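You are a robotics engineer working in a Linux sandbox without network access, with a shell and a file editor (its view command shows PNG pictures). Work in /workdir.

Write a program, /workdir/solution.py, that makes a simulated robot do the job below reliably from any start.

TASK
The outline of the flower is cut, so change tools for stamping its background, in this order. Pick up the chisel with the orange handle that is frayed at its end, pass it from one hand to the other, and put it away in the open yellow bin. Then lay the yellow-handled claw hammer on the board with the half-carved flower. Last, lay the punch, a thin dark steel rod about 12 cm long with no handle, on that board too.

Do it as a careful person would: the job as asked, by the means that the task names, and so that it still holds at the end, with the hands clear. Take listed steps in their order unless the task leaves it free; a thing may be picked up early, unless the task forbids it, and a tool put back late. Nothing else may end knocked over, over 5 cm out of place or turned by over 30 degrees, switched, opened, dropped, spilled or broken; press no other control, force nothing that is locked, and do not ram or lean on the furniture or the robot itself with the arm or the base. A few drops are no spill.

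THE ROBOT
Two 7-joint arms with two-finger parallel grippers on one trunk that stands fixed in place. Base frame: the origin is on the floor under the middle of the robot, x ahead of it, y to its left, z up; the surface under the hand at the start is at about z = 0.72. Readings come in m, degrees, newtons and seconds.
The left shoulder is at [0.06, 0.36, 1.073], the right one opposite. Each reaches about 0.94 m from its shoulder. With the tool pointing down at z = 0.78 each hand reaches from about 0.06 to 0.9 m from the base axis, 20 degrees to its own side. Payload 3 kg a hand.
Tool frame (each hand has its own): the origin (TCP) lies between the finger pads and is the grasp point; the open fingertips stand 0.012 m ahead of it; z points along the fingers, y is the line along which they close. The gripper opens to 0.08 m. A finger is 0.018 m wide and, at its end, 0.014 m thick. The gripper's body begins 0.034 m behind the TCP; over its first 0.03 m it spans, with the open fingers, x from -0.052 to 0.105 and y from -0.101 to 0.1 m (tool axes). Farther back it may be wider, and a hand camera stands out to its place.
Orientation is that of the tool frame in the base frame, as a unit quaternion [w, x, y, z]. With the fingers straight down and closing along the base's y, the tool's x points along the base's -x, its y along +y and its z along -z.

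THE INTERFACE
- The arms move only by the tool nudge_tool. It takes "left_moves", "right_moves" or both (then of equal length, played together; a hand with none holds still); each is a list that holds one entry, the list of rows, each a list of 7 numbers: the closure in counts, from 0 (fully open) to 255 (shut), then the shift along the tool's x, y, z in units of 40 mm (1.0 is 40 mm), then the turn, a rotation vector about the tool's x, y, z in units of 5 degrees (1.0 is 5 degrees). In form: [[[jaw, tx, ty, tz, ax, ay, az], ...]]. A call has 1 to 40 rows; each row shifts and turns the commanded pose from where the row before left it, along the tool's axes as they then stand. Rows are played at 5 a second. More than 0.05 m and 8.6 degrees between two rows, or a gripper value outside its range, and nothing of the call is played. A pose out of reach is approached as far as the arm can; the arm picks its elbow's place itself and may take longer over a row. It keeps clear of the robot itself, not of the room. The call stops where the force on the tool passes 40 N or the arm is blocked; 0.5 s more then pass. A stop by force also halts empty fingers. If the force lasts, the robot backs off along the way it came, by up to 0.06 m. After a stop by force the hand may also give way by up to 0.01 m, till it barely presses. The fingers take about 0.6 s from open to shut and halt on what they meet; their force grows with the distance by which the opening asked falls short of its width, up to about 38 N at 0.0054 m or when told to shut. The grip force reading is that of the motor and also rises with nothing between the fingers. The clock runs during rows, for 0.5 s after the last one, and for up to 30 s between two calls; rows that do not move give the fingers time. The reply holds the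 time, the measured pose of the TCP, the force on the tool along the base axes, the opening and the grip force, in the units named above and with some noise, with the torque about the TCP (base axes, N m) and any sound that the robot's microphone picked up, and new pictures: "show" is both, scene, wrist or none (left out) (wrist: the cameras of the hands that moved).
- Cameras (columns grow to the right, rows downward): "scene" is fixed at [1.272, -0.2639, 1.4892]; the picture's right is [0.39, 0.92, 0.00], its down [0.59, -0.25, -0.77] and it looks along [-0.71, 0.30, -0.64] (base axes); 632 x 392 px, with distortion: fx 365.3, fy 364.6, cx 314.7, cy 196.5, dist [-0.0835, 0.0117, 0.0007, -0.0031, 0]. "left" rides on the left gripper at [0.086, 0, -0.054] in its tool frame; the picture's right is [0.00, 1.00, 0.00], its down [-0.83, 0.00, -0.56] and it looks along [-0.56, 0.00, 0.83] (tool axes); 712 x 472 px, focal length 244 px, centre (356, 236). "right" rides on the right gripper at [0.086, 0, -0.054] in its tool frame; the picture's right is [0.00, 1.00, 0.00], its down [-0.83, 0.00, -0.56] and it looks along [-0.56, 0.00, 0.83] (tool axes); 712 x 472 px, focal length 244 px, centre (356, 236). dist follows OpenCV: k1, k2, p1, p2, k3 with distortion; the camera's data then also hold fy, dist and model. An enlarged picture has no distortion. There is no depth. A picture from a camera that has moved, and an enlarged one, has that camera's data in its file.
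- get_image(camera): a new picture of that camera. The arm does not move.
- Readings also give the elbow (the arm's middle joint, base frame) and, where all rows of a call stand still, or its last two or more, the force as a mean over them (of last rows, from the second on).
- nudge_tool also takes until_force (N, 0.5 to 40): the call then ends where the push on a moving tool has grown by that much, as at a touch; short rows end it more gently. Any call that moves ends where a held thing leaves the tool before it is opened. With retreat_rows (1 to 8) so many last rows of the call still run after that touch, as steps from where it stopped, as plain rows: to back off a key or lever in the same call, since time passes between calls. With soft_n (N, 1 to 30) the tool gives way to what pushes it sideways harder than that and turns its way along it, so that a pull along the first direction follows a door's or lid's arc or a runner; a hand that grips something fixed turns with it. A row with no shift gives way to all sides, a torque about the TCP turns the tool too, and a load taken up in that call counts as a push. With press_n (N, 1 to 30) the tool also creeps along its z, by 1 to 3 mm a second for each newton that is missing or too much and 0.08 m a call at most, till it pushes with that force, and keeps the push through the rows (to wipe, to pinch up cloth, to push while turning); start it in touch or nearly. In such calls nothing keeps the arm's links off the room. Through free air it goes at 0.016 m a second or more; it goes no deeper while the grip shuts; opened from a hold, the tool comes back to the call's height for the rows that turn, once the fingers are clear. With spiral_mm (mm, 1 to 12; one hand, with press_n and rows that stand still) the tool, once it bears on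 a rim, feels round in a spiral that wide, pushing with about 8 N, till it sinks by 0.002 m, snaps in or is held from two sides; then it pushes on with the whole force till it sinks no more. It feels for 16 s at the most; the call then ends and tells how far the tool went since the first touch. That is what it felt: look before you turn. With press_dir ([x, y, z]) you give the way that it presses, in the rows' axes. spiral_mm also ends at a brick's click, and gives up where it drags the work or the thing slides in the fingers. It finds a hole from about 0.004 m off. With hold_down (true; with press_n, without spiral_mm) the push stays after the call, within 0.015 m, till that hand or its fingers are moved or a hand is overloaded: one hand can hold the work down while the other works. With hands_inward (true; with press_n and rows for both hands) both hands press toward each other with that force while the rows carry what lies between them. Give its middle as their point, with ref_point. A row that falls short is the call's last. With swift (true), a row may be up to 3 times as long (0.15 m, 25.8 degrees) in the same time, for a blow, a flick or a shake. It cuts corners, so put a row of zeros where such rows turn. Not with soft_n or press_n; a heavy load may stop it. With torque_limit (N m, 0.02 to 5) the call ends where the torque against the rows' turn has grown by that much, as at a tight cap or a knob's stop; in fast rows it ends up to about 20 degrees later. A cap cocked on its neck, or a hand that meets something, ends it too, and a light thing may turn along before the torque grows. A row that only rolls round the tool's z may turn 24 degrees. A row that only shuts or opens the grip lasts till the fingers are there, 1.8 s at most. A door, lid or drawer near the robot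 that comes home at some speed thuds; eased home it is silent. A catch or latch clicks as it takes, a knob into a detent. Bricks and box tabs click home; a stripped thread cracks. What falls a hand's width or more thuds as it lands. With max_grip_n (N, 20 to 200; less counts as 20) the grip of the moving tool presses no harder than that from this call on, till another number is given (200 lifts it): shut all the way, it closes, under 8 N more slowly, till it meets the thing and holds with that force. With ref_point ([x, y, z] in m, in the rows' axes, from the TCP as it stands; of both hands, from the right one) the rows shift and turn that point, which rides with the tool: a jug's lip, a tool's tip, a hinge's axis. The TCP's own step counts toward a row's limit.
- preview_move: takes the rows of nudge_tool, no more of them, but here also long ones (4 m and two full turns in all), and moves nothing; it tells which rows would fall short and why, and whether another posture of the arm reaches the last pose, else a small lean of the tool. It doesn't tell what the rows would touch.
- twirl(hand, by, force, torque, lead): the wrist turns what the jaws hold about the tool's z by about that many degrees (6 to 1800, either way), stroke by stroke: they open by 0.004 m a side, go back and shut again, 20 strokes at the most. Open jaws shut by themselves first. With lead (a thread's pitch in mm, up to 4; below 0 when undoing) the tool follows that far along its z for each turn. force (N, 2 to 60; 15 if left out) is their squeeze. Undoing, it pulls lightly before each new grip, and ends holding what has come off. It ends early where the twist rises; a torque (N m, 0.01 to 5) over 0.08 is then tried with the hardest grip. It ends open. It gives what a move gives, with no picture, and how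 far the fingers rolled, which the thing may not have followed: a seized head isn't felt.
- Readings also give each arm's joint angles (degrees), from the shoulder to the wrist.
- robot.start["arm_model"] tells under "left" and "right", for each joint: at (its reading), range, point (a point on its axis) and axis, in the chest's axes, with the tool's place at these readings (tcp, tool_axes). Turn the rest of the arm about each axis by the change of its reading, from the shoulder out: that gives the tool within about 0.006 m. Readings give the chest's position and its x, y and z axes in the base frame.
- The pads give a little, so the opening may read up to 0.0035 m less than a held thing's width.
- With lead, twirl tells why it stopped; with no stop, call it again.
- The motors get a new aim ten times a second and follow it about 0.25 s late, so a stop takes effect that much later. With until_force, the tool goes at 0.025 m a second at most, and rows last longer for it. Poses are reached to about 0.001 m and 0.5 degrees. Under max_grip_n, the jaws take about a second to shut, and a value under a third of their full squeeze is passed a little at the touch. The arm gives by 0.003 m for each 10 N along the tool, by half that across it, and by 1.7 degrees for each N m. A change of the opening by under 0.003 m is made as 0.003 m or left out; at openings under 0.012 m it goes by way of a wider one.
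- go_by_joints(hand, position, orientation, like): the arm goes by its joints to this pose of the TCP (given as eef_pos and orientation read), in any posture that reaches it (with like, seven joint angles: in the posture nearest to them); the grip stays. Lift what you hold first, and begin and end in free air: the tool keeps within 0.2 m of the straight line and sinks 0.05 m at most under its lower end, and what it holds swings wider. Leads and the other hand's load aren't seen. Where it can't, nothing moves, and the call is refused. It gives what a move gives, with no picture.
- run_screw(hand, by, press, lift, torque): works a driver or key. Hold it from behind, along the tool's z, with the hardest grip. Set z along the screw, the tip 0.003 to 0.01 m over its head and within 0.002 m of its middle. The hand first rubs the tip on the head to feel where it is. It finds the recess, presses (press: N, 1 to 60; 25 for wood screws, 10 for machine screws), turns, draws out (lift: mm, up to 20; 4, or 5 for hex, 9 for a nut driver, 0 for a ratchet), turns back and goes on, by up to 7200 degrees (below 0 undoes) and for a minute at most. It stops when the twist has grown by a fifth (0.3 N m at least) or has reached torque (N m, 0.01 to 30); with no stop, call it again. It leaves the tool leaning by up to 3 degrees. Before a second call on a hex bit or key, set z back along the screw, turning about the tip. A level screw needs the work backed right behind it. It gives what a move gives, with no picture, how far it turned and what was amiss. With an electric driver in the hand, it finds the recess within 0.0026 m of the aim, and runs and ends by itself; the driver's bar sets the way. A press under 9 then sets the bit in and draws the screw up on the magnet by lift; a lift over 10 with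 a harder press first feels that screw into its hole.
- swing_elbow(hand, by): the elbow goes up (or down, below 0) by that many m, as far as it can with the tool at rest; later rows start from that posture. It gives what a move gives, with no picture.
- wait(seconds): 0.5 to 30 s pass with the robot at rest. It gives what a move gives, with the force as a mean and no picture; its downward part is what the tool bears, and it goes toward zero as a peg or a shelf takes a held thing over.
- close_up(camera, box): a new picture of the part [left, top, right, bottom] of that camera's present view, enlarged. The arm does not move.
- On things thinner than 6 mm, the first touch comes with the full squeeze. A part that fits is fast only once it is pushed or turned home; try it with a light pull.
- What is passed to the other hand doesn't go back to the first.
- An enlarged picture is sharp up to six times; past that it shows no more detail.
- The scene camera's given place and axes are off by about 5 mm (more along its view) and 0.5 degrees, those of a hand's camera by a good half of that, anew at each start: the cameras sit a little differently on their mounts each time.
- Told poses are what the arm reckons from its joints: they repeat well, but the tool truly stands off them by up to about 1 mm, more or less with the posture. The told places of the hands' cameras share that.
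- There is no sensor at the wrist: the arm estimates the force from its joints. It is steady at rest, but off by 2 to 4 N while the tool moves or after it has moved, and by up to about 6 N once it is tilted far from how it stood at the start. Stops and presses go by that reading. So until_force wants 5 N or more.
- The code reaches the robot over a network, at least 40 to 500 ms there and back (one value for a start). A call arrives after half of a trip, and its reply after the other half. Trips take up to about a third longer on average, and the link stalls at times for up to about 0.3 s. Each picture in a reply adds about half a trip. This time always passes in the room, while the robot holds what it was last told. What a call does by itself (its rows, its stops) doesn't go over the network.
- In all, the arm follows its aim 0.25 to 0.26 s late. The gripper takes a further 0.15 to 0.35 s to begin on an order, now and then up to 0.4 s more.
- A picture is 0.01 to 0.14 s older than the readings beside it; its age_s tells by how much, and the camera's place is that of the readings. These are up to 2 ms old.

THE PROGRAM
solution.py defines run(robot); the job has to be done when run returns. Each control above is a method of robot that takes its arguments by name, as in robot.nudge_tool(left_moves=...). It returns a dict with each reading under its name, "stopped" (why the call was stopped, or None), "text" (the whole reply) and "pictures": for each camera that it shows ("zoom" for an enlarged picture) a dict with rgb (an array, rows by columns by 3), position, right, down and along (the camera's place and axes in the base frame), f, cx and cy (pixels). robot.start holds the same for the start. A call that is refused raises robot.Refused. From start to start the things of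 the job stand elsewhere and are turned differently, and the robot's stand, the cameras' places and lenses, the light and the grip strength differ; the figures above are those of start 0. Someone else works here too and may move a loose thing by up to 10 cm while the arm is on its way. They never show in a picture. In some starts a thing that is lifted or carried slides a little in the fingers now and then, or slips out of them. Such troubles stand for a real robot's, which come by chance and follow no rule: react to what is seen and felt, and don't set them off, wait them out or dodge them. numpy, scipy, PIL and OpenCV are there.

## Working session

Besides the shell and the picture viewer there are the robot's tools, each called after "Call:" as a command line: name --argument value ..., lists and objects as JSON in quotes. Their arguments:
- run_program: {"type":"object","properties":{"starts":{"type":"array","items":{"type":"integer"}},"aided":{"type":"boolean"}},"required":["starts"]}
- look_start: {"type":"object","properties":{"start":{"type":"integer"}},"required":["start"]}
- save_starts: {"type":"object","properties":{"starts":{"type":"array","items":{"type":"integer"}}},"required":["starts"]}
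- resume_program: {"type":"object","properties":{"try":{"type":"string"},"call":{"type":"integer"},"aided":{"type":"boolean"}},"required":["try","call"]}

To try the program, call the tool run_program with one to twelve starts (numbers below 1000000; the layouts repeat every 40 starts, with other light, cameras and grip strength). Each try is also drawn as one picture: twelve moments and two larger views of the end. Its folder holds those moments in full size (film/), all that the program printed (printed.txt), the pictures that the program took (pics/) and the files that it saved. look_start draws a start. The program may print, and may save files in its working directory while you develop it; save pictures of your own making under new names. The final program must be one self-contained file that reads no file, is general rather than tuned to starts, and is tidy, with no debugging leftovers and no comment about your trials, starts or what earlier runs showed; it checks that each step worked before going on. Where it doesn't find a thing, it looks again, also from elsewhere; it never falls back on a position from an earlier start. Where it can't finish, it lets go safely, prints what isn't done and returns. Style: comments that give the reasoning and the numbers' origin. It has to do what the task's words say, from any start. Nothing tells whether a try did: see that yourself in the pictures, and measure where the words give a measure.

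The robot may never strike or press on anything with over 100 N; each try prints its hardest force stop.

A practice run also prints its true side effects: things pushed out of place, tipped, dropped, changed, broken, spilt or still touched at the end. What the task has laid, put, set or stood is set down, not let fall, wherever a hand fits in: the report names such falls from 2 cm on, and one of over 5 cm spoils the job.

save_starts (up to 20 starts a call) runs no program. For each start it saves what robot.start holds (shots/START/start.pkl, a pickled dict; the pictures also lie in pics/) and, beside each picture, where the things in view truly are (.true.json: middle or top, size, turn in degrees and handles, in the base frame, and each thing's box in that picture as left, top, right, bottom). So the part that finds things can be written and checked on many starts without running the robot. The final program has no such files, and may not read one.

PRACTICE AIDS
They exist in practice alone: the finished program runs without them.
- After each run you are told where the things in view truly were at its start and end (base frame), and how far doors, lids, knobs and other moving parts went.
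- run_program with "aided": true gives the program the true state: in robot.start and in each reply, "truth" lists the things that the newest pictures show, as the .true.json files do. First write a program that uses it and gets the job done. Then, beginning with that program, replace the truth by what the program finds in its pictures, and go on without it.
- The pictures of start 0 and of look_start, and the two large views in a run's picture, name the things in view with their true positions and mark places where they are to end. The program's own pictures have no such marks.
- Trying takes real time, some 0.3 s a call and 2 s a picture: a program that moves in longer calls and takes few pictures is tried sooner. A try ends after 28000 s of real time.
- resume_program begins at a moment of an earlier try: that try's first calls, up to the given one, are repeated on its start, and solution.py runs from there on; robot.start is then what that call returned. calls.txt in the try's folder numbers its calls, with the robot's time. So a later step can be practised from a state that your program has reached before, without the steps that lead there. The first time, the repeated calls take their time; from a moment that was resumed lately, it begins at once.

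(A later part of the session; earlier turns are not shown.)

```bash
cd /workdir && ls -la . src dev tmp runs | head -120 && cat src/00_head.py src/10_geometry.py
```

```text
.:
total 84
drwxr-xr-x 10 agent agent  4096 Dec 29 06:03 .
drwxr-xr-x 22 root  root   4096 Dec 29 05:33 ..
drwxr-xr-x  2 agent agent  4096 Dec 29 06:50 __pycache__
drwxr-xr-x  2 agent agent  4096 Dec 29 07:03 dev
drwxr-xr-x  2 agent agent  4096 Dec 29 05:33 pics
drwxr-xr-x 26 agent agent  4096 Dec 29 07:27 runs
drwxr-xr-x 42 agent agent  4096 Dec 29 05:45 shots
-rw-r--r--  1 agent agent 44304 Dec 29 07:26 solution.py
drwxr-xr-x  2 agent agent  4096 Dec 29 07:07 src
drwxr-xr-x  3 agent agent  4096 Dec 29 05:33 start0
drwxr-xr-x  2 agent agent  4096 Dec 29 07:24 tmp

dev:
total 48
drwxr-xr-x  2 agent agent 4096 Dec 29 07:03 .
drwxr-xr-x 10 agent agent 4096 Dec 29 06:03 ..
-rwxr-xr-x  1 agent agent  276 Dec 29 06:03 build.sh
-rw-r--r--  1 agent agent  683 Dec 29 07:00 data.py
-rw-r--r--  1 agent agent 1331 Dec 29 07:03 ev.py
-rwxr-xr-x  1 agent agent  225 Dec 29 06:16 exp.sh
-rw-r--r--  1 agent agent 1534 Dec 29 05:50 explore.py
-rw-r--r--  1 agent agent  628 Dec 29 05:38 montage.py
-rw-r--r--  1 agent agent 4175 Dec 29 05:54 quick.py
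-rw-r--r--  1 agent agent 2362 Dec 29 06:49 stub.py
-rw-r--r--  1 agent agent 1625 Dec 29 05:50 util.py

runs:
total 104
drwxr-xr-x 26 agent agent 4096 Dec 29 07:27 .
drwxr-xr-x 10 agent agent 4096 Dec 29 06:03 ..
drwxr-xr-x  4 agent agent 4096 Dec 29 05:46 003_start0
drwxr-xr-x  4 agent agent 4096 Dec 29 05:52 004_start0
drwxr-xr-x  4 agent agent 4096 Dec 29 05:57 005_start0
drwxr-xr-x  4 agent agent 4096 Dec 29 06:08 006_start0
drwxr-xr-x  4 agent agent 4096 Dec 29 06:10 006_start1
drwxr-xr-x  4 agent agent 4096 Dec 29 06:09 006_start2
drwxr-xr-x  4 agent agent 4096 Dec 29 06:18 007_start1
drwxr-xr-x  4 agent agent 4096 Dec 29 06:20 008_start1
drwxr-xr-x  4 agent agent 4096 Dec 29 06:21 009_start1
drwxr-xr-x  4 agent agent 4096 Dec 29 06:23 010_start1
drwxr-xr-x  4 agent agent 4096 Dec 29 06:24 011_start1
drwxr-xr-x  4 agent agent 4096 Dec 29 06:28 012_start1
drwxr-xr-x  4 agent agent 4096 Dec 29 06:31 013_start0
drwxr-xr-x  4 agent agent 4096 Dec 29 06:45 014_start10
drwxr-xr-x  4 agent agent 4096 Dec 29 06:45 014_start12
drwxr-xr-x  4 agent agent 4096 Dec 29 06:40 014_start13
drwxr-xr-x  4 agent agent 4096 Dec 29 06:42 014_start3
drwxr-xr-x  4 agent agent 4096 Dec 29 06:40 014_start4
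drwxr-xr-x  4 agent agent 4096 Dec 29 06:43 014_start7
drwxr-xr-x  4 agent agent 4096 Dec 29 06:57 015_start0
drwxr-xr-x  4 agent agent 4096 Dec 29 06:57 015_start10
drwxr-xr-x  4 agent agent 4096 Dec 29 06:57 015_start12
drwxr-xr-x  4 agent agent 4096 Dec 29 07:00 015_start3
drwxr-xr-x  4 agent agent 4096 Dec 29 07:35 016_start10

src:
total 80
drwxr-xr-x  2 agent agent  4096 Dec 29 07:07 .
drwxr-xr-x 10 agent agent  4096 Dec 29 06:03 ..
-rw-r--r--  1 agent agent  1736 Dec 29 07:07 00_head.py
-rw-r--r--  1 agent agent  7912 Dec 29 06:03 10_geometry.py
-rw-r--r--  1 agent agent  5415 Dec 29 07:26 20_tools.py
-rw-r--r--  1 agent agent 15333 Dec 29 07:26 30_eyes.py
-rw-r--r--  1 agent agent  4485 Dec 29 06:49 40_hand.py
-rw-r--r--  1 agent agent 15027 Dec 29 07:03 50_plan.py
-rw-r--r--  1 agent agent 11851 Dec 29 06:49 60_job.py

tmp:
total 11844
drwxr-xr-x  2 agent agent    4096 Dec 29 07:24 .
drwxr-xr-x 10 agent agent    4096 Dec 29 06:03 ..
-rw-r--r--  1 agent agent 2220168 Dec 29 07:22 a.png
-rw-r--r--  1 agent agent   61008 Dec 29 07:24 all.py
-rw-r--r--  1 agent agent 4877544 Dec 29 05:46 b.png
-rw-r--r--  1 agent agent     856 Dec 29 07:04 e1.py
-rw-r--r--  1 agent agent     984 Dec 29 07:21 e10.py
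-rw-r--r--  1 agent agent     659 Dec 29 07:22 e11.py
-rw-r--r--  1 agent agent    1434 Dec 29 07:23 e12.py
-rw-r--r--  1 agent agent     767 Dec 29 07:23 e13.py
-rw-r--r--  1 agent agent    1219 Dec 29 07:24 e14.py
-rw-r--r--  1 agent agent     528 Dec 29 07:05 e2.py
-rw-r--r--  1 agent agent     734 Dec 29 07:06 e3.py
-rw-r--r--  1 agent agent     859 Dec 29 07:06 e4.py
-rw-r--r--  1 agent agent     967 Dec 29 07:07 e5.py
-rw-r--r--  1 agent agent    1568 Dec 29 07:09 e6.py
-rw-r--r--  1 agent agent    1244 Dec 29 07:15 e7.py
-rw-r--r--  1 agent agent     728 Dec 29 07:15 e8.py
-rw-r--r--  1 agent agent    1247 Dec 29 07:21 e9.py
-rw-r--r--  1 agent agent 4660264 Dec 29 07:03 m.png
-rw-r--r--  1 agent agent    3813 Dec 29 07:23 o1.txt
-rw-r--r--  1 agent agent    3279 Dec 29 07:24 o2.txt
-rw-r--r--  1 agent agent    4810 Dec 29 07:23 o3.txt
-rw-r--r--  1 agent agent    5119 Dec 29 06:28 start0.pkl
-rw-r--r--  1 agent agent    4182 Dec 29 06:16 start1.pkl
-rw-r--r--  1 agent agent    5242 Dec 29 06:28 start2.pkl
-rw-r--r--  1 agent agent    2121 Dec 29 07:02 stat.py
-rw-r--r--  1 agent agent    2034 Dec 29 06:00 t.py
-rw-r--r--  1 agent agent     858 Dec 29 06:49 t1.py
-rw-r--r--  1 agent agent  180574 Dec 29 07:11 tf.pkl
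"""Change tools for stamping the flower's background.

1. One hand lifts the frayed chisel by its handle, the other takes it by the
   blade and sets it into the yellow bin.
2. The claw hammer is laid on the flower board.
3. The punch is laid beside it.

Everything is found with the hand cameras by fitting the things' shapes to the
pictures. Grips and routes are chosen with a model of the arms, so that they
are in reach and clear of the bin. Each step ends with a look at its result,
and is repeated from a new look if a thing was moved or has slipped.
Lengths are in m and angles in radians.
"""
from collections import namedtuple

import cv2
import numpy as np
from scipy.spatial.transform import Rotation

DEG = np.pi / 180

TABLE = 0.72            # height of the bench top, as the task gives it
JOINT_MARGIN = 4 * DEG  # kept from the ends of the joints' ranges

# The gripper, from the robot's description.
FULL_OPENING = 0.08
TIP = 0.012             # the fingertips stand this far ahead of the TCP
PAD = 0.003             # the middle of the 0.018 m pads, ahead of the TCP
PALM = 0.034            # the body begins this far behind the TCP

# The bin and the board, as measured on them.
BIN_LENGTH, BIN_WIDTH = 0.235, 0.15
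BIN_WALL = 0.004
BIN_FLOOR, BIN_FRONT, BIN_RIM = TABLE + 0.004, TABLE + 0.065, TABLE + 0.125
BOARD_LENGTH, BOARD_WIDTH = 0.366, 0.176
BOARD_TOP = TABLE + 0.018

# The tallest loose thing that is passed over is the hammer on the board
# (0.047 m); at this height a carried tool clears it by 0.02 m.
CARRY = TABLE + 0.085
HOVER = 0.09            # the last look is taken this far above a grip or a place


class Setback(Exception):
    """A step did not work out; it is begun again from a new look."""


# ---------------------------------------------------------------------------
# Poses and the arm's model
# ---------------------------------------------------------------------------
# Every pose of a hand is five numbers: x, y, z of the TCP, yaw and pitch. The
# closing axis always stays level. Yaw is the heading of the tool's -x, the
# side away from the camera; it is not wrapped, so that it also tells how far
# the wrist is wound. Pitch leans the fingertips toward the camera's side.

def tool_axes(poses):
    poses = np.asarray(poses, float)
    c, s = np.cos(poses[..., 3]), np.sin(poses[..., 3])
    cp, sp = np.cos(poses[..., 4]), np.sin(poses[..., 4])
    x = np.stack([-c * cp, -s * cp, sp], -1)
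    y = np.stack([-s, c, 0 * c], -1)
    z = np.stack([-c * sp, -s * sp, -cp], -1)
    return np.stack([x, y, z], -1)


def heading(yaw):
    return np.stack([np.cos(yaw), np.sin(yaw)], -1)


def across(yaw):
    return heading(yaw + np.pi / 2)


def wrap(angle, period=2 * np.pi):
    return (angle + period / 2) % period - period / 2


def to_local(xy, place):
    """Points in the frame of a thing whose place is (x, y, yaw)."""
    d = np.asarray(xy)[..., :2] - place[:2]
    return np.stack([d @ heading(place[2]), d @ across(place[2])], -1)


def to_world(uv, place):
    uv = np.asarray(uv)
    return place[:2] + uv[..., :1] * heading(place[2]) + uv[..., 1:2] * across(place[2])


def grid(*axes):
    return np.stack(np.meshgrid(*axes, indexing="ij"), -1).reshape(-1, len(axes))


def unit(v):
    return v / np.linalg.norm(v, axis=-1, keepdims=True)


def hand_spheres():
    """The gripper's body as spheres (x, y, z, radius) in the tool frame.

    The body is 0.044 m thick and 0.206 m wide; the block on its back and the
    camera on its stalk make up the span from x = -0.052 to 0.105 m.
    """
    body = grid([-0.012, 0.012], np.linspace(-0.093, 0.093, 11), [-0.044, -0.07, -0.1], [0.01])
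    block = grid([-0.044], [-0.01, 0.01], [-0.052, -0.077], [0.009])
    camera = [[0.093, 0, -0.062, 0.026], [0.055, 0, -0.085, 0.012]]
    handles = grid([0], [-0.075, 0.075], [-0.125], [0.025])
    return np.vstack([body, block, camera, handles])


def finger_points(poses, opening):
    """The middles of both fingertips and both knuckles, at each of poses."""
    half = np.broadcast_to(opening, poses.shape[:-1])[..., None] / 2
    y = (half + [0.007, 0.007, 0.017, 0.017]) * [-1, 1, -1, 1]
    local = np.stack(np.broadcast_arrays(0.0, y, [PAD, PAD, -0.022, -0.022]), -1)
    return poses[..., None, :3] + local @ np.swapaxes(tool_axes(poses), -1, -2)


def low_corners(poses):
    """Points along the lower edges of the gripper's body, at each of poses."""
    local = np.vstack([grid([-0.014, 0.014], np.linspace(-0.09, 0.09, 9), [-0.042]),
                       [[-0.044, 0, -0.052], [0.093, 0, -0.046]]])
    return poses[..., None, :3] + local @ np.swapaxes(tool_axes(poses), -1, -2)


class Arm:
    """Kinematics from robot.start["arm_model"], for many postures at once."""

    def __init__(self, start, hand):
        model = start["arm_model"][hand]
        chest, origin = np.array(start["chest axes"]), np.array(start["chest position"])
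        self.side = 1 if hand == "left" else -1
        self.rest = np.radians(model["at"])
        self.limits = np.radians(model["range"])
        self.points = origin + np.array(model["point"]) @ chest
        self.axes = unit(np.array(model["axis"]) @ chest)
        self.tcp = origin + np.array(model["tcp"]) @ chest
        self.tool = (np.array(model["tool_axes"]) @ chest).T
        self.shoulder = self.points[0]
        self.cross = np.cross(np.eye(3), self.axes[:, None])
        self.link_of, self.spheres = self.link_spheres()
        self.outline = self.spheres[:, 3] > 0.02

    def link_spheres(self):
        """Elbow, forearm and wrist as spheres; the forearm's fork bulges inward."""
        elbow, wrist, down = self.points[3], self.points[4], self.tool[:, 2]
        ahead, inward = -self.side * self.axes[4], -self.side * self.axes[5]
        knuckle = self.tcp + down * ((wrist - self.tcp) @ down)
        rows = [(3, elbow + 0.05 * k * self.axes[3], 0.062) for k in (-1, 1)]
        rows += [(4, wrist - a * ahead + b * inward, r) for a, b, r in (
            (0.29, 0, 0.06), (0.22, 0, 0.06), (0.17, 0.04, 0.05), (0.12, 0.075, 0.042),
            (0.06, 0.085, 0.045), (0, 0.085, 0.052), (0, 0.045, 0.052), (0, 0, 0.05))]
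        rows += [(5, knuckle + d * down, 0.05) for d in (-0.03, 0.01, 0.05)]
        rows += [(5, (knuckle + wrist) / 2, 0.05), (6, knuckle + 0.075 * down, 0.046)]
        rows += [(6, self.tcp + self.tool @ s[:3], s[3]) for s in hand_spheres()]
        return (np.array([r[0] for r in rows]), np.array([[*r[1], r[2]] for r in rows]))

    def links(self, q):
        """Turn and shift of each link from where it was at the start."""
        turn, shift = np.tile(np.eye(3), (len(q), 1, 1)), np.zeros((len(q), 3))
        turns, shifts = [], []
        for j, k in enumerate(self.cross):
            a = (q[:, j] - self.rest[j])[:, None, None]
            step = np.eye(3) + np.sin(a) * k + (1 - np.cos(a)) * (k @ k)
            pivot = shift + turn @ self.points[j]
            turn = turn @ step
            shift = pivot - turn @ self.points[j]
            turns.append(turn)
            shifts.append(shift)
        return np.stack(turns, 1), np.stack(shifts, 1)

    def solve(self, poses, q, steps):
        """Damped least squares from postures q, as the arm itself follows rows.

        Returns the postures and whether each one reaches its pose.
        """
        want, q = tool_axes(poses), q.copy()
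        low, high = (self.limits + [JOINT_MARGIN, -JOINT_MARGIN]).T
        for step in range(steps + 1):
            turn, shift = self.links(q)
            tcp = shift[:, 6] + turn[:, 6] @ self.tcp
            have = turn[:, 6] @ self.tool
            twist = 0.5 * np.cross(have, want, axis=1).sum(2)
            # A radian counts as 0.2 m, the distance from the wrist to the TCP.
            error = np.hstack([poses[:, :3] - tcp, 0.2 * twist])
            size = np.linalg.norm(error, axis=1)
            if step == steps or size.max() < 1e-4:
                break
            axes = np.einsum("njab,jb->nja", turn, self.axes)
            pivots = shift + np.einsum("njab,jb->nja", turn, self.points)
            jac = np.concatenate([np.cross(axes, tcp[:, None] - pivots), 0.2 * axes], 2)
            gram = jac.transpose(0, 2, 1) @ jac + (1e-5 + 0.02 * size)[:, None, None] * np.eye(6)
            q = np.clip(q + (jac @ np.linalg.solve(gram, error[..., None]))[..., 0], low, high)
        upright = (have * want).sum((1, 2)) > 2
        return q, (size < 0.0007) & upright

    def postures(self, poses):
        """Elbow-up postures for poses, and whether they reach them."""
        d = poses[:, :2] - self.shoulder[:2]
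        bearing = np.arctan2(d[:, 1], d[:, 0])
        far = np.clip((np.linalg.norm(d, axis=1) - 0.4) / 0.45, 0, 1)
        q = np.zeros((len(poses), 7))
        q[:, 0] = -self.side * bearing
        q[:, 1], q[:, 3], q[:, 5] = 0.2 + far, 2.5 - 1.4 * far, 0.6
        q[:, 6] = self.side * (poses[:, 3] - bearing)
        wound = (q[:, 6] < self.limits[6, 0] - 0.5) | (q[:, 6] > self.limits[6, 1] + 0.5)
        q, reached = self.solve(poses, q, 25)
        return q, reached & ~wound

    def body(self, q):
        """Centres of the spheres at postures q."""
        turn, shift = self.links(q)
        return shift[:, self.link_of] + np.einsum(
            "nsab,sb->nsa", turn[:, self.link_of], self.spheres[:, :3])


def gap_to_bin(points, place):
    """Distance of points from the bin, taken as a solid box."""
    out = np.abs(to_local(points, place)) - [BIN_LENGTH / 2, BIN_WIDTH / 2]
    out = np.concatenate([out, points[..., 2:] - BIN_RIM], -1)
    return np.linalg.norm(np.maximum(out, 0), axis=-1) + np.minimum(out.max(-1), 0)
```

```bash
cd /workdir && cat src/20_tools.py src/30_eyes.py
```

```text
# ---------------------------------------------------------------------------
# The three tools
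# ---------------------------------------------------------------------------
# A tool's pose is five numbers as well: its middle, the heading of its axis,
# and how far that axis dips. A station is a distance along the axis from the
# middle. A hold tells how a tool sits in a hand: the station between the
# pads, how far ahead of the TCP that is, and the tool's dip at zero pitch
# (near pi if the axis points to the camera's side).

Hold = namedtuple("Hold", "station depth dip")


class Rod:
    """A rod with round ends: station and offset of both, their radii, its colour."""

    def __init__(self, start, end, radii, colour=None):
        self.start, self.end, self.radii, self.colour = start, end, radii, colour
        self.count = int(np.linalg.norm(np.subtract(end, start)) / 0.012) + 2


class Tool:
    """A tool as rods; the first is the one by which it is sought."""

    def __init__(self, name, rods, height, dip, heavy_ends):
        self.name, self.rods = name, rods
        self.height, self.dip, self.heavy_ends = height, dip, heavy_ends
        self.spheres = np.vstack([np.linspace((*rod.start, rod.radii[0]), (*rod.end, rod.radii[1]),
                                              rod.count) for rod in rods])

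    def lying(self, places, support):
        """Poses of the tool at rest at places (x, y, yaw)."""
        x, y, yaw = np.moveaxis(np.asarray(places), -1, 0)
        return np.stack(np.broadcast_arrays(x, y, support + self.height, yaw, self.dip), -1)

    def hang(self, hold):
        """How far under the TCP it ends if it swings round in the fingers."""
        return hold.depth + max(abs(hold.station - end) for end in self.heavy_ends)

    def width_at(self, station):
        on_axis = self.spheres[self.spheres[:, 1] == 0]
        return 2 * on_axis[np.abs(on_axis[:, 0] - station).argmin(), 2]


# Shapes as measured on the tools. The chisel rests on its handle, with the
# blade dipping a little. The hammer may lie on either cheek, so its claw is
# given to both sides. The punch is square and cannot roll.
CHISEL = Tool("chisel", [Rod((-0.08, 0), (-0.007, 0), (0.0152, 0.0125), "orange"),
                         Rod((-0.1, -0.008), (-0.1, 0.008), (0.007, 0.007), "fibre"),
                         Rod((0.012, 0), (0.1, 0), (0.005, 0.005), "steel")],
              height=0.0138, dip=3.2 * DEG, heavy_ends=[-0.1055])
HAMMER = Tool("hammer", [Rod((-0.093, 0), (0.036, 0), (0.0135, 0.0135), "yellow"),
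                         Rod((0.064, 0), (0.139, 0), (0.016, 0.016), "steel"),
                         Rod((-0.139, -0.045), (-0.139, 0.045), (0.013, 0.013), "steel"),
                         Rod((-0.13, 0.055), (-0.105, 0.062), (0.01, 0.01)),
                         Rod((-0.13, -0.055), (-0.105, -0.062), (0.01, 0.01))],
              height=0.014, dip=0.0, heavy_ends=[-0.1535])
PUNCH = Tool("punch", [Rod((-0.054, 0), (0.055, 0), (0.0055, 0.004), "steel")],
             height=0.005, dip=0.0, heavy_ends=[-0.059, 0.059])


def axis_of(poses):
    return -tool_axes(poses)[..., 0]


def points_on(poses, local):
    """Points (station, offset) of a tool at each of poses."""
    axes = tool_axes(poses)[..., None, :, :]
    return poses[..., None, :3] - local[:, :1] * axes[..., 0] + local[:, 1:2] * axes[..., 1]


def held_pose(hand_poses, hold):
    """Where a tool is that a hand holds."""
    station, depth, dip = (h[..., None] for h in np.broadcast_arrays(*hold))
    poses = np.concatenate([hand_poses[..., :3] + depth * tool_axes(hand_poses)[..., 2],
                            hand_poses[..., 3:] + dip * [0, 1]], -1)
    poses[..., :3] -= station * axis_of(poses)
    return poses


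def holding_pose(poses, hold):
    """Where a hand must be for the tool that it holds to be at poses."""
    hand = np.array(poses, float)
    hand[..., :3] += hold.station * axis_of(hand)
    if np.cos(hold.dip) < 0:
        hand[..., 3] += np.pi
        hand[..., 4] = np.pi - hand[..., 4]
    hand[..., 4] = wrap(hand[..., 4] - hold.dip)
    hand[..., :3] -= hold.depth * tool_axes(hand)[..., 2]
    return hand


def windings(poses):
    """The poses with the wrist wound either way, and the row each one came from."""
    both = np.repeat(poses, 2, 0)
    both[:, 3] = both[:, 3] % (2 * np.pi) - np.tile([0, 2 * np.pi], len(poses))
    return both, np.repeat(np.arange(len(poses)), 2)


def raised(poses, by):
    return poses + np.array([0, 0, by, 0, 0])


def at_height(poses, z):
    poses = np.array(poses)
    poses[..., 2] = z
    return poses


def moved_along(poses, old, new):
    """Poses that keep their relation to a thing whose place changes from old to new."""
    poses = np.array(poses)
    poses[..., :2] = to_world(to_local(poses, old), new)
    poses[..., 3] += wrap(new[2] - old[2])
    return poses


def about_same(old, new):
    """Whether two places differ by no more than two looks at one thing may."""
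    return np.linalg.norm(new[:2] - old[:2]) < 0.015 and abs(wrap(new[2] - old[2])) < 7 * DEG


def place_of(pose):
    return pose[..., [0, 1, 3]]


def board_margin(tool, poses, board):
    """How far the tool's outline stays within the board's edges."""
    inside = [BOARD_LENGTH / 2, BOARD_WIDTH / 2] - np.abs(
        to_local(points_on(poses, tool.spheres), board))
    return (inside.min(-1) - tool.spheres[:, 2]).min(-1)


# ---------------------------------------------------------------------------
# Seeing
# ---------------------------------------------------------------------------

# Shades as log(red / green), log(green / blue) and log(green), measured on the
# things, each with its spread. The ratios hardly change with light and shade,
# and a camera's cast (about 0.05) is half of the least spread.
ORANGE = ((0.53, 0.66, 4.35), (0.10, 0.20, 0.5))
ORANGE_IN_BIN = ((0.57, 0.95, 4.1), (0.10, 0.20, 0.5))
FIBRE = ((0.35, 0.43, 4.65), (0.12, 0.17, 0.5))
COLOURS = {
    "orange": [ORANGE, ORANGE_IN_BIN],
    "fibre": [FIBRE],
    "butt": [ORANGE, FIBRE],
    "steel": [((0.14, 0.11, 3.95), (0.13, 0.10, 0.5))],
    "yellow": [((0.19, 1.45, 5.05), (0.12, 0.45, 0.5))],
    "bin": [((0.27, 1.02, 4.7), (0.13, 0.30, 0.7))],
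    "board": [((0.56, 0.42, 4.15), (0.13, 0.13, 0.6))],
}

# All that the arms can reach of the bench: ranges of x and y.
BENCH = np.array([[0.28, 1.02], [-0.62, 0.68]])


class View:
    """A new picture of a hand's camera, without what the hand itself covers."""

    def __init__(self, hand):
        picture = hand.picture()
        self.origin = np.array(picture["position"], float)
        f = picture["f"]
        self.matrix = (np.array([[f, 0, picture["cx"]], [0, f, picture["cy"]], [0, 0, 1]])
                       @ np.array([picture[axis] for axis in ("right", "down", "along")]))
        smooth = cv2.GaussianBlur(picture["rgb"].astype(np.float32), (0, 0), 0.8)
        # Adding 8 keeps the grain of dark pixels out of the ratios.
        red, green, blue = np.log(smooth + 8).transpose(2, 0, 1)
        self.colour = np.dstack([red - green, green - blue, green])
        self.colour[self.covered_by(hand)] = np.nan
        self.likenesses = {}

    def covered_by(self, hand):
        """The picture's rim, and the fingers and body with 0.003 m to spare."""
        covered = np.ones(self.colour.shape[:2], np.uint8)
        covered[1:-1, 1:-1] = 0
        half = hand.width / 2
        finger = np.vstack([grid([-0.012, 0.011], [half, half + 0.017], [TIP + 0.002]),
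                            grid([-0.013, 0.013], [half, half + 0.03], [-PALM])])
        body = grid([-0.02, 0.025], [-0.1, 0.1], [-PALM, -0.05])
        for part in (finger, finger * [1, -1, 1], body):
            pixels = self.pixels(hand.pose[:3] + part @ hand.axes.T)
            cv2.fillConvexPoly(covered, cv2.convexHull(pixels.astype(np.int32)), 1)
        return covered > 0

    def pixels(self, points):
        seen = (points - self.origin) @ self.matrix.T
        return seen[..., :2] / np.maximum(seen[..., 2:], 1e-4)

    def sample(self, image, points):
        """Values of an image where points show in it; NaN if they do not show."""
        pixels = self.pixels(points)
        height, width = image.shape[:2]
        return image[np.clip(pixels[..., 1], 0, height - 1).astype(np.int32),
                     np.clip(pixels[..., 0], 0, width - 1).astype(np.int32)]

    def likeness(self, name):
        """How like a colour each pixel is, from 0 to 1."""
        if name not in self.likenesses:
            apart = [(((self.colour - middle) / spread) ** 2).sum(2)
                     for middle, spread in np.array(COLOURS[name], np.float32)]
            self.likenesses[name] = np.exp(-0.5 * np.min(apart, 0))
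        return self.likenesses[name]

    def share(self, name):
        """How far each pixel counts as of a colour: fully within 1.4 spreads, not past 2."""
        return np.clip(4 * self.likeness(name) - 0.6, 0, 1)

    def rays(self, stride):
        """Directions of the pixels on a grid that look downward, and those pixels."""
        height, width = self.colour.shape[:2]
        pixels = grid(np.arange(0, width, stride), np.arange(0, height, stride))
        rays = np.column_stack([pixels + 0.5, np.ones(len(pixels))]) @ np.linalg.inv(self.matrix).T
        free = np.isfinite(self.colour[pixels[:, 1], pixels[:, 0], 0]) & (rays[:, 2] < -0.25)
        return rays[free], pixels[free]


def unlike(colours, others):
    """How much colours differ, from 0 to 1; light and shade count for little."""
    return np.minimum(np.linalg.norm((colours - others) / [0.25, 0.3, 1.2], axis=-1), 1)


def in_chunks(score, candidates, size):
    return np.concatenate([score(candidates[i:i + size]) for i in range(0, len(candidates), size)])


def climb(score, best, steps, rounds):
    """Follow a score uphill on ever finer grids; returns the top and its score."""
    around = grid(*[[0, -1, 1]] * len(steps)) * steps
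    for _ in range(rounds):
        scores = score(best + around)
        best = best + around[scores.argmax()]
        if scores.argmax() == 0:
            around = around / 2
    return Fit(best, scores.max())


def distinct(places, scores, count, apart):
    """The best places that are not near a better one of about their heading."""
    chosen = []
    while len(chosen) < count and np.isfinite(scores).any():
        chosen.append(places[np.nanargmax(scores)])
        change = places - chosen[-1]
        near = (np.linalg.norm(change[:, :2], axis=1) < apart) & (np.cos(change[:, 2]) > 0.9)
        scores = np.where(near, np.nan, scores)
    return chosen


Fit = namedtuple("Fit", "where score")


def best_first(fits):
    return sorted(fits, key=lambda fit: -fit.score)


# -- the bin and the board: boxes whose outline has to cover just their colour --

Box = namedtuple("Box", "colour length width top low_wall hidden_by")
BIN = Box("bin", BIN_LENGTH, BIN_WIDTH, BIN_RIM, BIN_FRONT, ("orange", "steel"))
BOARD = Box("board", BOARD_LENGTH, BOARD_WIDTH, BOARD_TOP, None, ("yellow", "steel"))


def box_pixels(box, views, centre, stride):
    """The rays that come down within 0.3 m of a point.

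    Returns their origins and directions, how far each is of the box's colour, and
    how far of another one. The colours of tools that may hide the box are neither.
    """
    parts = []
    for view in views:
        rays, pixels = view.rays(stride)
        spots = view.origin + rays * (((box.top + TABLE) / 2 - view.origin[2]) / rays[:, 2:])
        near = np.linalg.norm(spots[:, :2] - centre, axis=1) < 0.3
        own, *tools = (view.share(colour)[pixels[near, 1], pixels[near, 0]]
                       for colour in (box.colour, *box.hidden_by))
        parts.append((np.tile(view.origin, (near.sum(), 1)), rays[near], own,
                      (1 - own) * (1 - np.max(tools, 0))))
    return [np.concatenate(part) for part in zip(*parts)]


def box_match(box, pixels, places):
    """Overlap over union of the box's outline at places and the pixels of its colour."""
    origins, rays, own, other = pixels
    at_top, at_foot = ((z - origins[:, 2]) / rays[:, 2] for z in (box.top, TABLE))
    spans = []
    for axis, size in ((heading(places[:, 2]), box.length), (across(places[:, 2]), box.width)):
        start = axis @ origins[:, :2].T - (axis * places[:, :2]).sum(1, keepdims=True)
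        speed = axis @ rays[:, :2].T + 1e-9
        spans.append(((-size / 2 - start) / speed, (size / 2 - start) / speed))
    enters = np.maximum(np.minimum(*spans[0]), np.minimum(*spans[1]))
    leaves = np.minimum(np.maximum(*spans[0]), np.maximum(*spans[1]))
    hit = np.maximum(enters, at_top) < np.minimum(leaves, at_foot)
    if box.low_wall:
        # A ray that goes in at the top and out over the low wall meets nothing.
        at_wall = (box.low_wall - origins[:, 2]) / rays[:, 2]
        hit &= ~((enters < at_top) & (leaves == spans[0][1]) & (leaves < at_wall))
    return hit @ own / (own.sum() + hit @ other + 1)


def fit_box(box, views, centre, old=None):
    """The best place for a box within about 0.12 m of a point.

    Where its ends are out of view, a slight pull keeps it at its old place.
    """
    def score(pixels):
        return lambda places: box_match(box, pixels, places) - (
            0 if old is None else np.linalg.norm(places[:, :2] - old[:2], axis=1))
    shifts = np.linspace(-0.12, 0.12, 9)
    places = grid(centre[0] + shifts, centre[1] + shifts,
                  np.arange(0, 360 if box.low_wall else 180, 15) * DEG)
    coarse, fine = (score(box_pixels(box, views, centre, stride)) for stride in (12, 4))
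    starts = distinct(places, in_chunks(coarse, places, 200), 3, 0.1) + [old] * (old is not None)
    return best_first(climb(fine, start, [0.015, 0.015, 0.1], 12) for start in starts)[0]


def find_box(box, views, old=None):
    """The place (x, y, yaw) of the bin or the board, or None; yaw points to the low wall."""
    if old is None:
        spots = grid(*(np.arange(low, high, 0.02) for low, high in BENCH), [(box.top + TABLE) / 2])
        seen = np.fmax.reduce([view.sample(view.share(box.colour), spots) for view in views])
        around = (np.linalg.norm(spots[:, None] - spots[seen > 0.5], axis=-1) < 0.1).sum(1)
        fits = [fit_box(box, views, patch[:2]) for patch in distinct(spots, around, 3, 0.2)]
    else:
        fits = [fit_box(box, views, old[:2], old)]
    place, score = best_first(fits)[0]
    if old is not None and not box.low_wall:
        place[2] = old[2] + wrap(place[2] - old[2], np.pi)
    # The uncarved blank is of like wood, but fills only 0.55 of the board's outline.
    return place if score > 0.68 else None


# -- tools: each rod has to stand out from what lies on both sides and past its ends --

def rod_contrasts(view, rod, poses):
    """By how much a rod at poses is more of its colour than its surroundings.

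    One value for every 0.012 m of its length, and two for either end. Taking the
    worse side keeps edges and shadows from passing as rods, and the root makes a
    faint outline all round count for more than a strong piece.
    """
    ends = points_on(poses, np.array([rod.start, rod.end])).astype(np.float32)
    axis = unit(ends[:, 1] - ends[:, 0])
    sight = unit(ends - view.origin.astype(np.float32))
    side = unit(np.cross(axis, sight[:, 0]))
    image = view.likeness(rod.colour)
    along = np.linspace(0, 1, rod.count, dtype=np.float32)[:, None]
    middles = ends[:, :1] + along * (ends[:, 1:] - ends[:, :1])
    radii = rod.radii[0] + along * (rod.radii[1] - rod.radii[0])
    offsets = radii * [-0.7, 0, 0.7, -1, -1, 1, 1] + [0, 0, 0, -0.0015, -0.004, 0.0015, 0.004]
    values = view.sample(image, middles[:, :, None] + offsets[..., None] * side[:, None, None])
    beside = np.fmax(values[..., 3:5].mean(-1), values[..., 5:].mean(-1))
    contrasts = [values[..., :3].mean(-1) - beside]
    for end, outward in ((0, -1), (1, 1)):
        offsets = outward * (rod.radii[end] + np.array([-0.002, -0.005, 0.002, 0.005]))
        onward = np.cross(sight[:, end], side)
        values = view.sample(image, ends[:, end, None] + offsets[:, None] * onward[:, None])
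        contrasts.append(values[:, :2] - values[:, 2:])
    contrasts = np.hstack(contrasts)
    return np.sign(contrasts) * np.sqrt(np.abs(contrasts))


def tool_match(tool, view, poses):
    """Mean contrast of a tool at poses: 0.5 to 0.9 where it lies, near 0 on bare ground.

    What is out of view counts as 0.2, neither for nor against.
    """
    contrasts = np.hstack([rod_contrasts(view, rod, poses) for rod in tool.rods if rod.colour])
    return np.nan_to_num(contrasts, nan=0.2).mean(1)


def has_handle(view, pose):
    """Whether something goes on from an end of the punch, as a blade's handle would."""
    spots = points_on(pose, grid([-0.09, -0.08, -0.07, 0.07, 0.08, 0.09], [0, -0.026, 0.026]))
    middle, *sides = np.moveaxis(view.sample(view.colour, spots).reshape(2, 3, 3, 3), 2, 0)
    stands_out = np.fmin(*(unlike(middle, side) for side in sides))
    return np.nan_to_num(stands_out).mean(1).max() > 0.7


def firmness(tool, view, pose):
    """The contrast of the weakest third of a tool's first rod; NaN if a part is hidden.

    A blade or a gap between planks is as dark and thin as the punch, so that
    one also has to end in the right places, and have no handle.
    """
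    contrasts = rod_contrasts(view, tool.rods[0], pose[None])[0]
    parts = np.array_split(contrasts[:-4], 3)
    if tool is PUNCH:
        if has_handle(view, pose):
            return 0.0
        parts += [contrasts[-4:-2], contrasts[-2:]]
    return np.min([part.mean() for part in parts])


def fit_tool(tool, view, place, support):
    """The best pose of a lying tool near a place.

    Only a rod's ends tell how far it is along its axis, and only from near by,
    so that direction is tried out all along.
    """
    def score(places):
        return tool_match(tool, view, tool.lying(places, support(places)))
    place = climb(score, place, [0.004, 0.004, 0.04], 8).where
    slid = place + np.arange(-0.1, 0.1, 0.002)[:, None] * [*heading(place[2]), 0]
    place, best = climb(score, slid[score(slid).argmax()], [0.002, 0.002, 0.02], 10)
    return Fit(tool.lying(place, support(place)), best)


def tool_fits(tool, view, support):
    """Poses at which a tool may lie in a view, the best first.

    Every heading is tried through the spots that stand out most in the colour
    of its first rod.
    """
    key = tool.rods[0]
    image = view.likeness(key.colour)
    spots = grid(*(np.arange(max(low, at - 0.45), min(high, at + 0.45), min(key.radii[1], 0.006))
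                   for at, (low, high) in zip(view.origin, BENCH)))
    points = np.column_stack([spots, support(spots) + tool.height])
    ring = 2 * key.radii[0] * np.column_stack([heading(np.arange(8) * 45 * DEG), np.zeros(8)])
    stands_out = view.sample(image, points) - view.sample(image, points[:, None] + ring).mean(1)
    spots = spots[np.argsort(-np.nan_to_num(stands_out))[:1000]]
    yaws = np.tile(np.arange(0, 360, 6) * DEG, len(spots))
    middles = np.repeat(spots, 60, 0) - (key.start[0] + key.end[0]) / 2 * heading(yaws)
    places = np.column_stack([middles, yaws])
    scores = in_chunks(lambda p: tool_match(tool, view, tool.lying(p, support(p))), places, 4000)
    return best_first(fit_tool(tool, view, place, support)
                      for place in distinct(places, scores, 10, 0.06))


def clutter_around(view, pose):
    """A function that tells how far points near a tool differ from the bare ground."""
    shifts = np.linspace(-0.07, 0.07, 15)
    ground = np.nanmedian(view.sample(view.colour, pose[:3] + grid(shifts, shifts, [0])), 0)
    return lambda points: np.nan_to_num(unlike(view.sample(view.colour, points), ground)) ** 2


# -- the chisel in a hand, seen by that hand's camera --

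BUTT = Rod((-0.089, 0), (-0.07, 0), (0.0165, 0.0155), "butt")


def station_by_butt(hand):
    """The hold on the handle, with the station that the frayed end's outline shows."""
    stations = hand.hold.station + np.linspace(-0.03, 0.03, 61)
    poses = held_pose(hand.pose, hand.hold._replace(station=stations))
    contrasts = np.nan_to_num(rod_contrasts(View(hand), BUTT, poses))
    scores = np.minimum(contrasts[:, :-4].mean(1), contrasts[:, -4:-2].mean(1))
    return hand.hold._replace(station=stations[scores.argmax()]) if scores.max() > 0.3 else hand.hold


def dip_by_handle(hand, view):
    """The hold on the blade, with the dip to which the handle has swung down."""
    dips = np.linspace(-100, 0, 51) * DEG
    scores = tool_match(CHISEL, view, held_pose(hand.pose, hand.hold._replace(dip=dips)))
    return hand.hold._replace(dip=dips[scores.argmax()])
```

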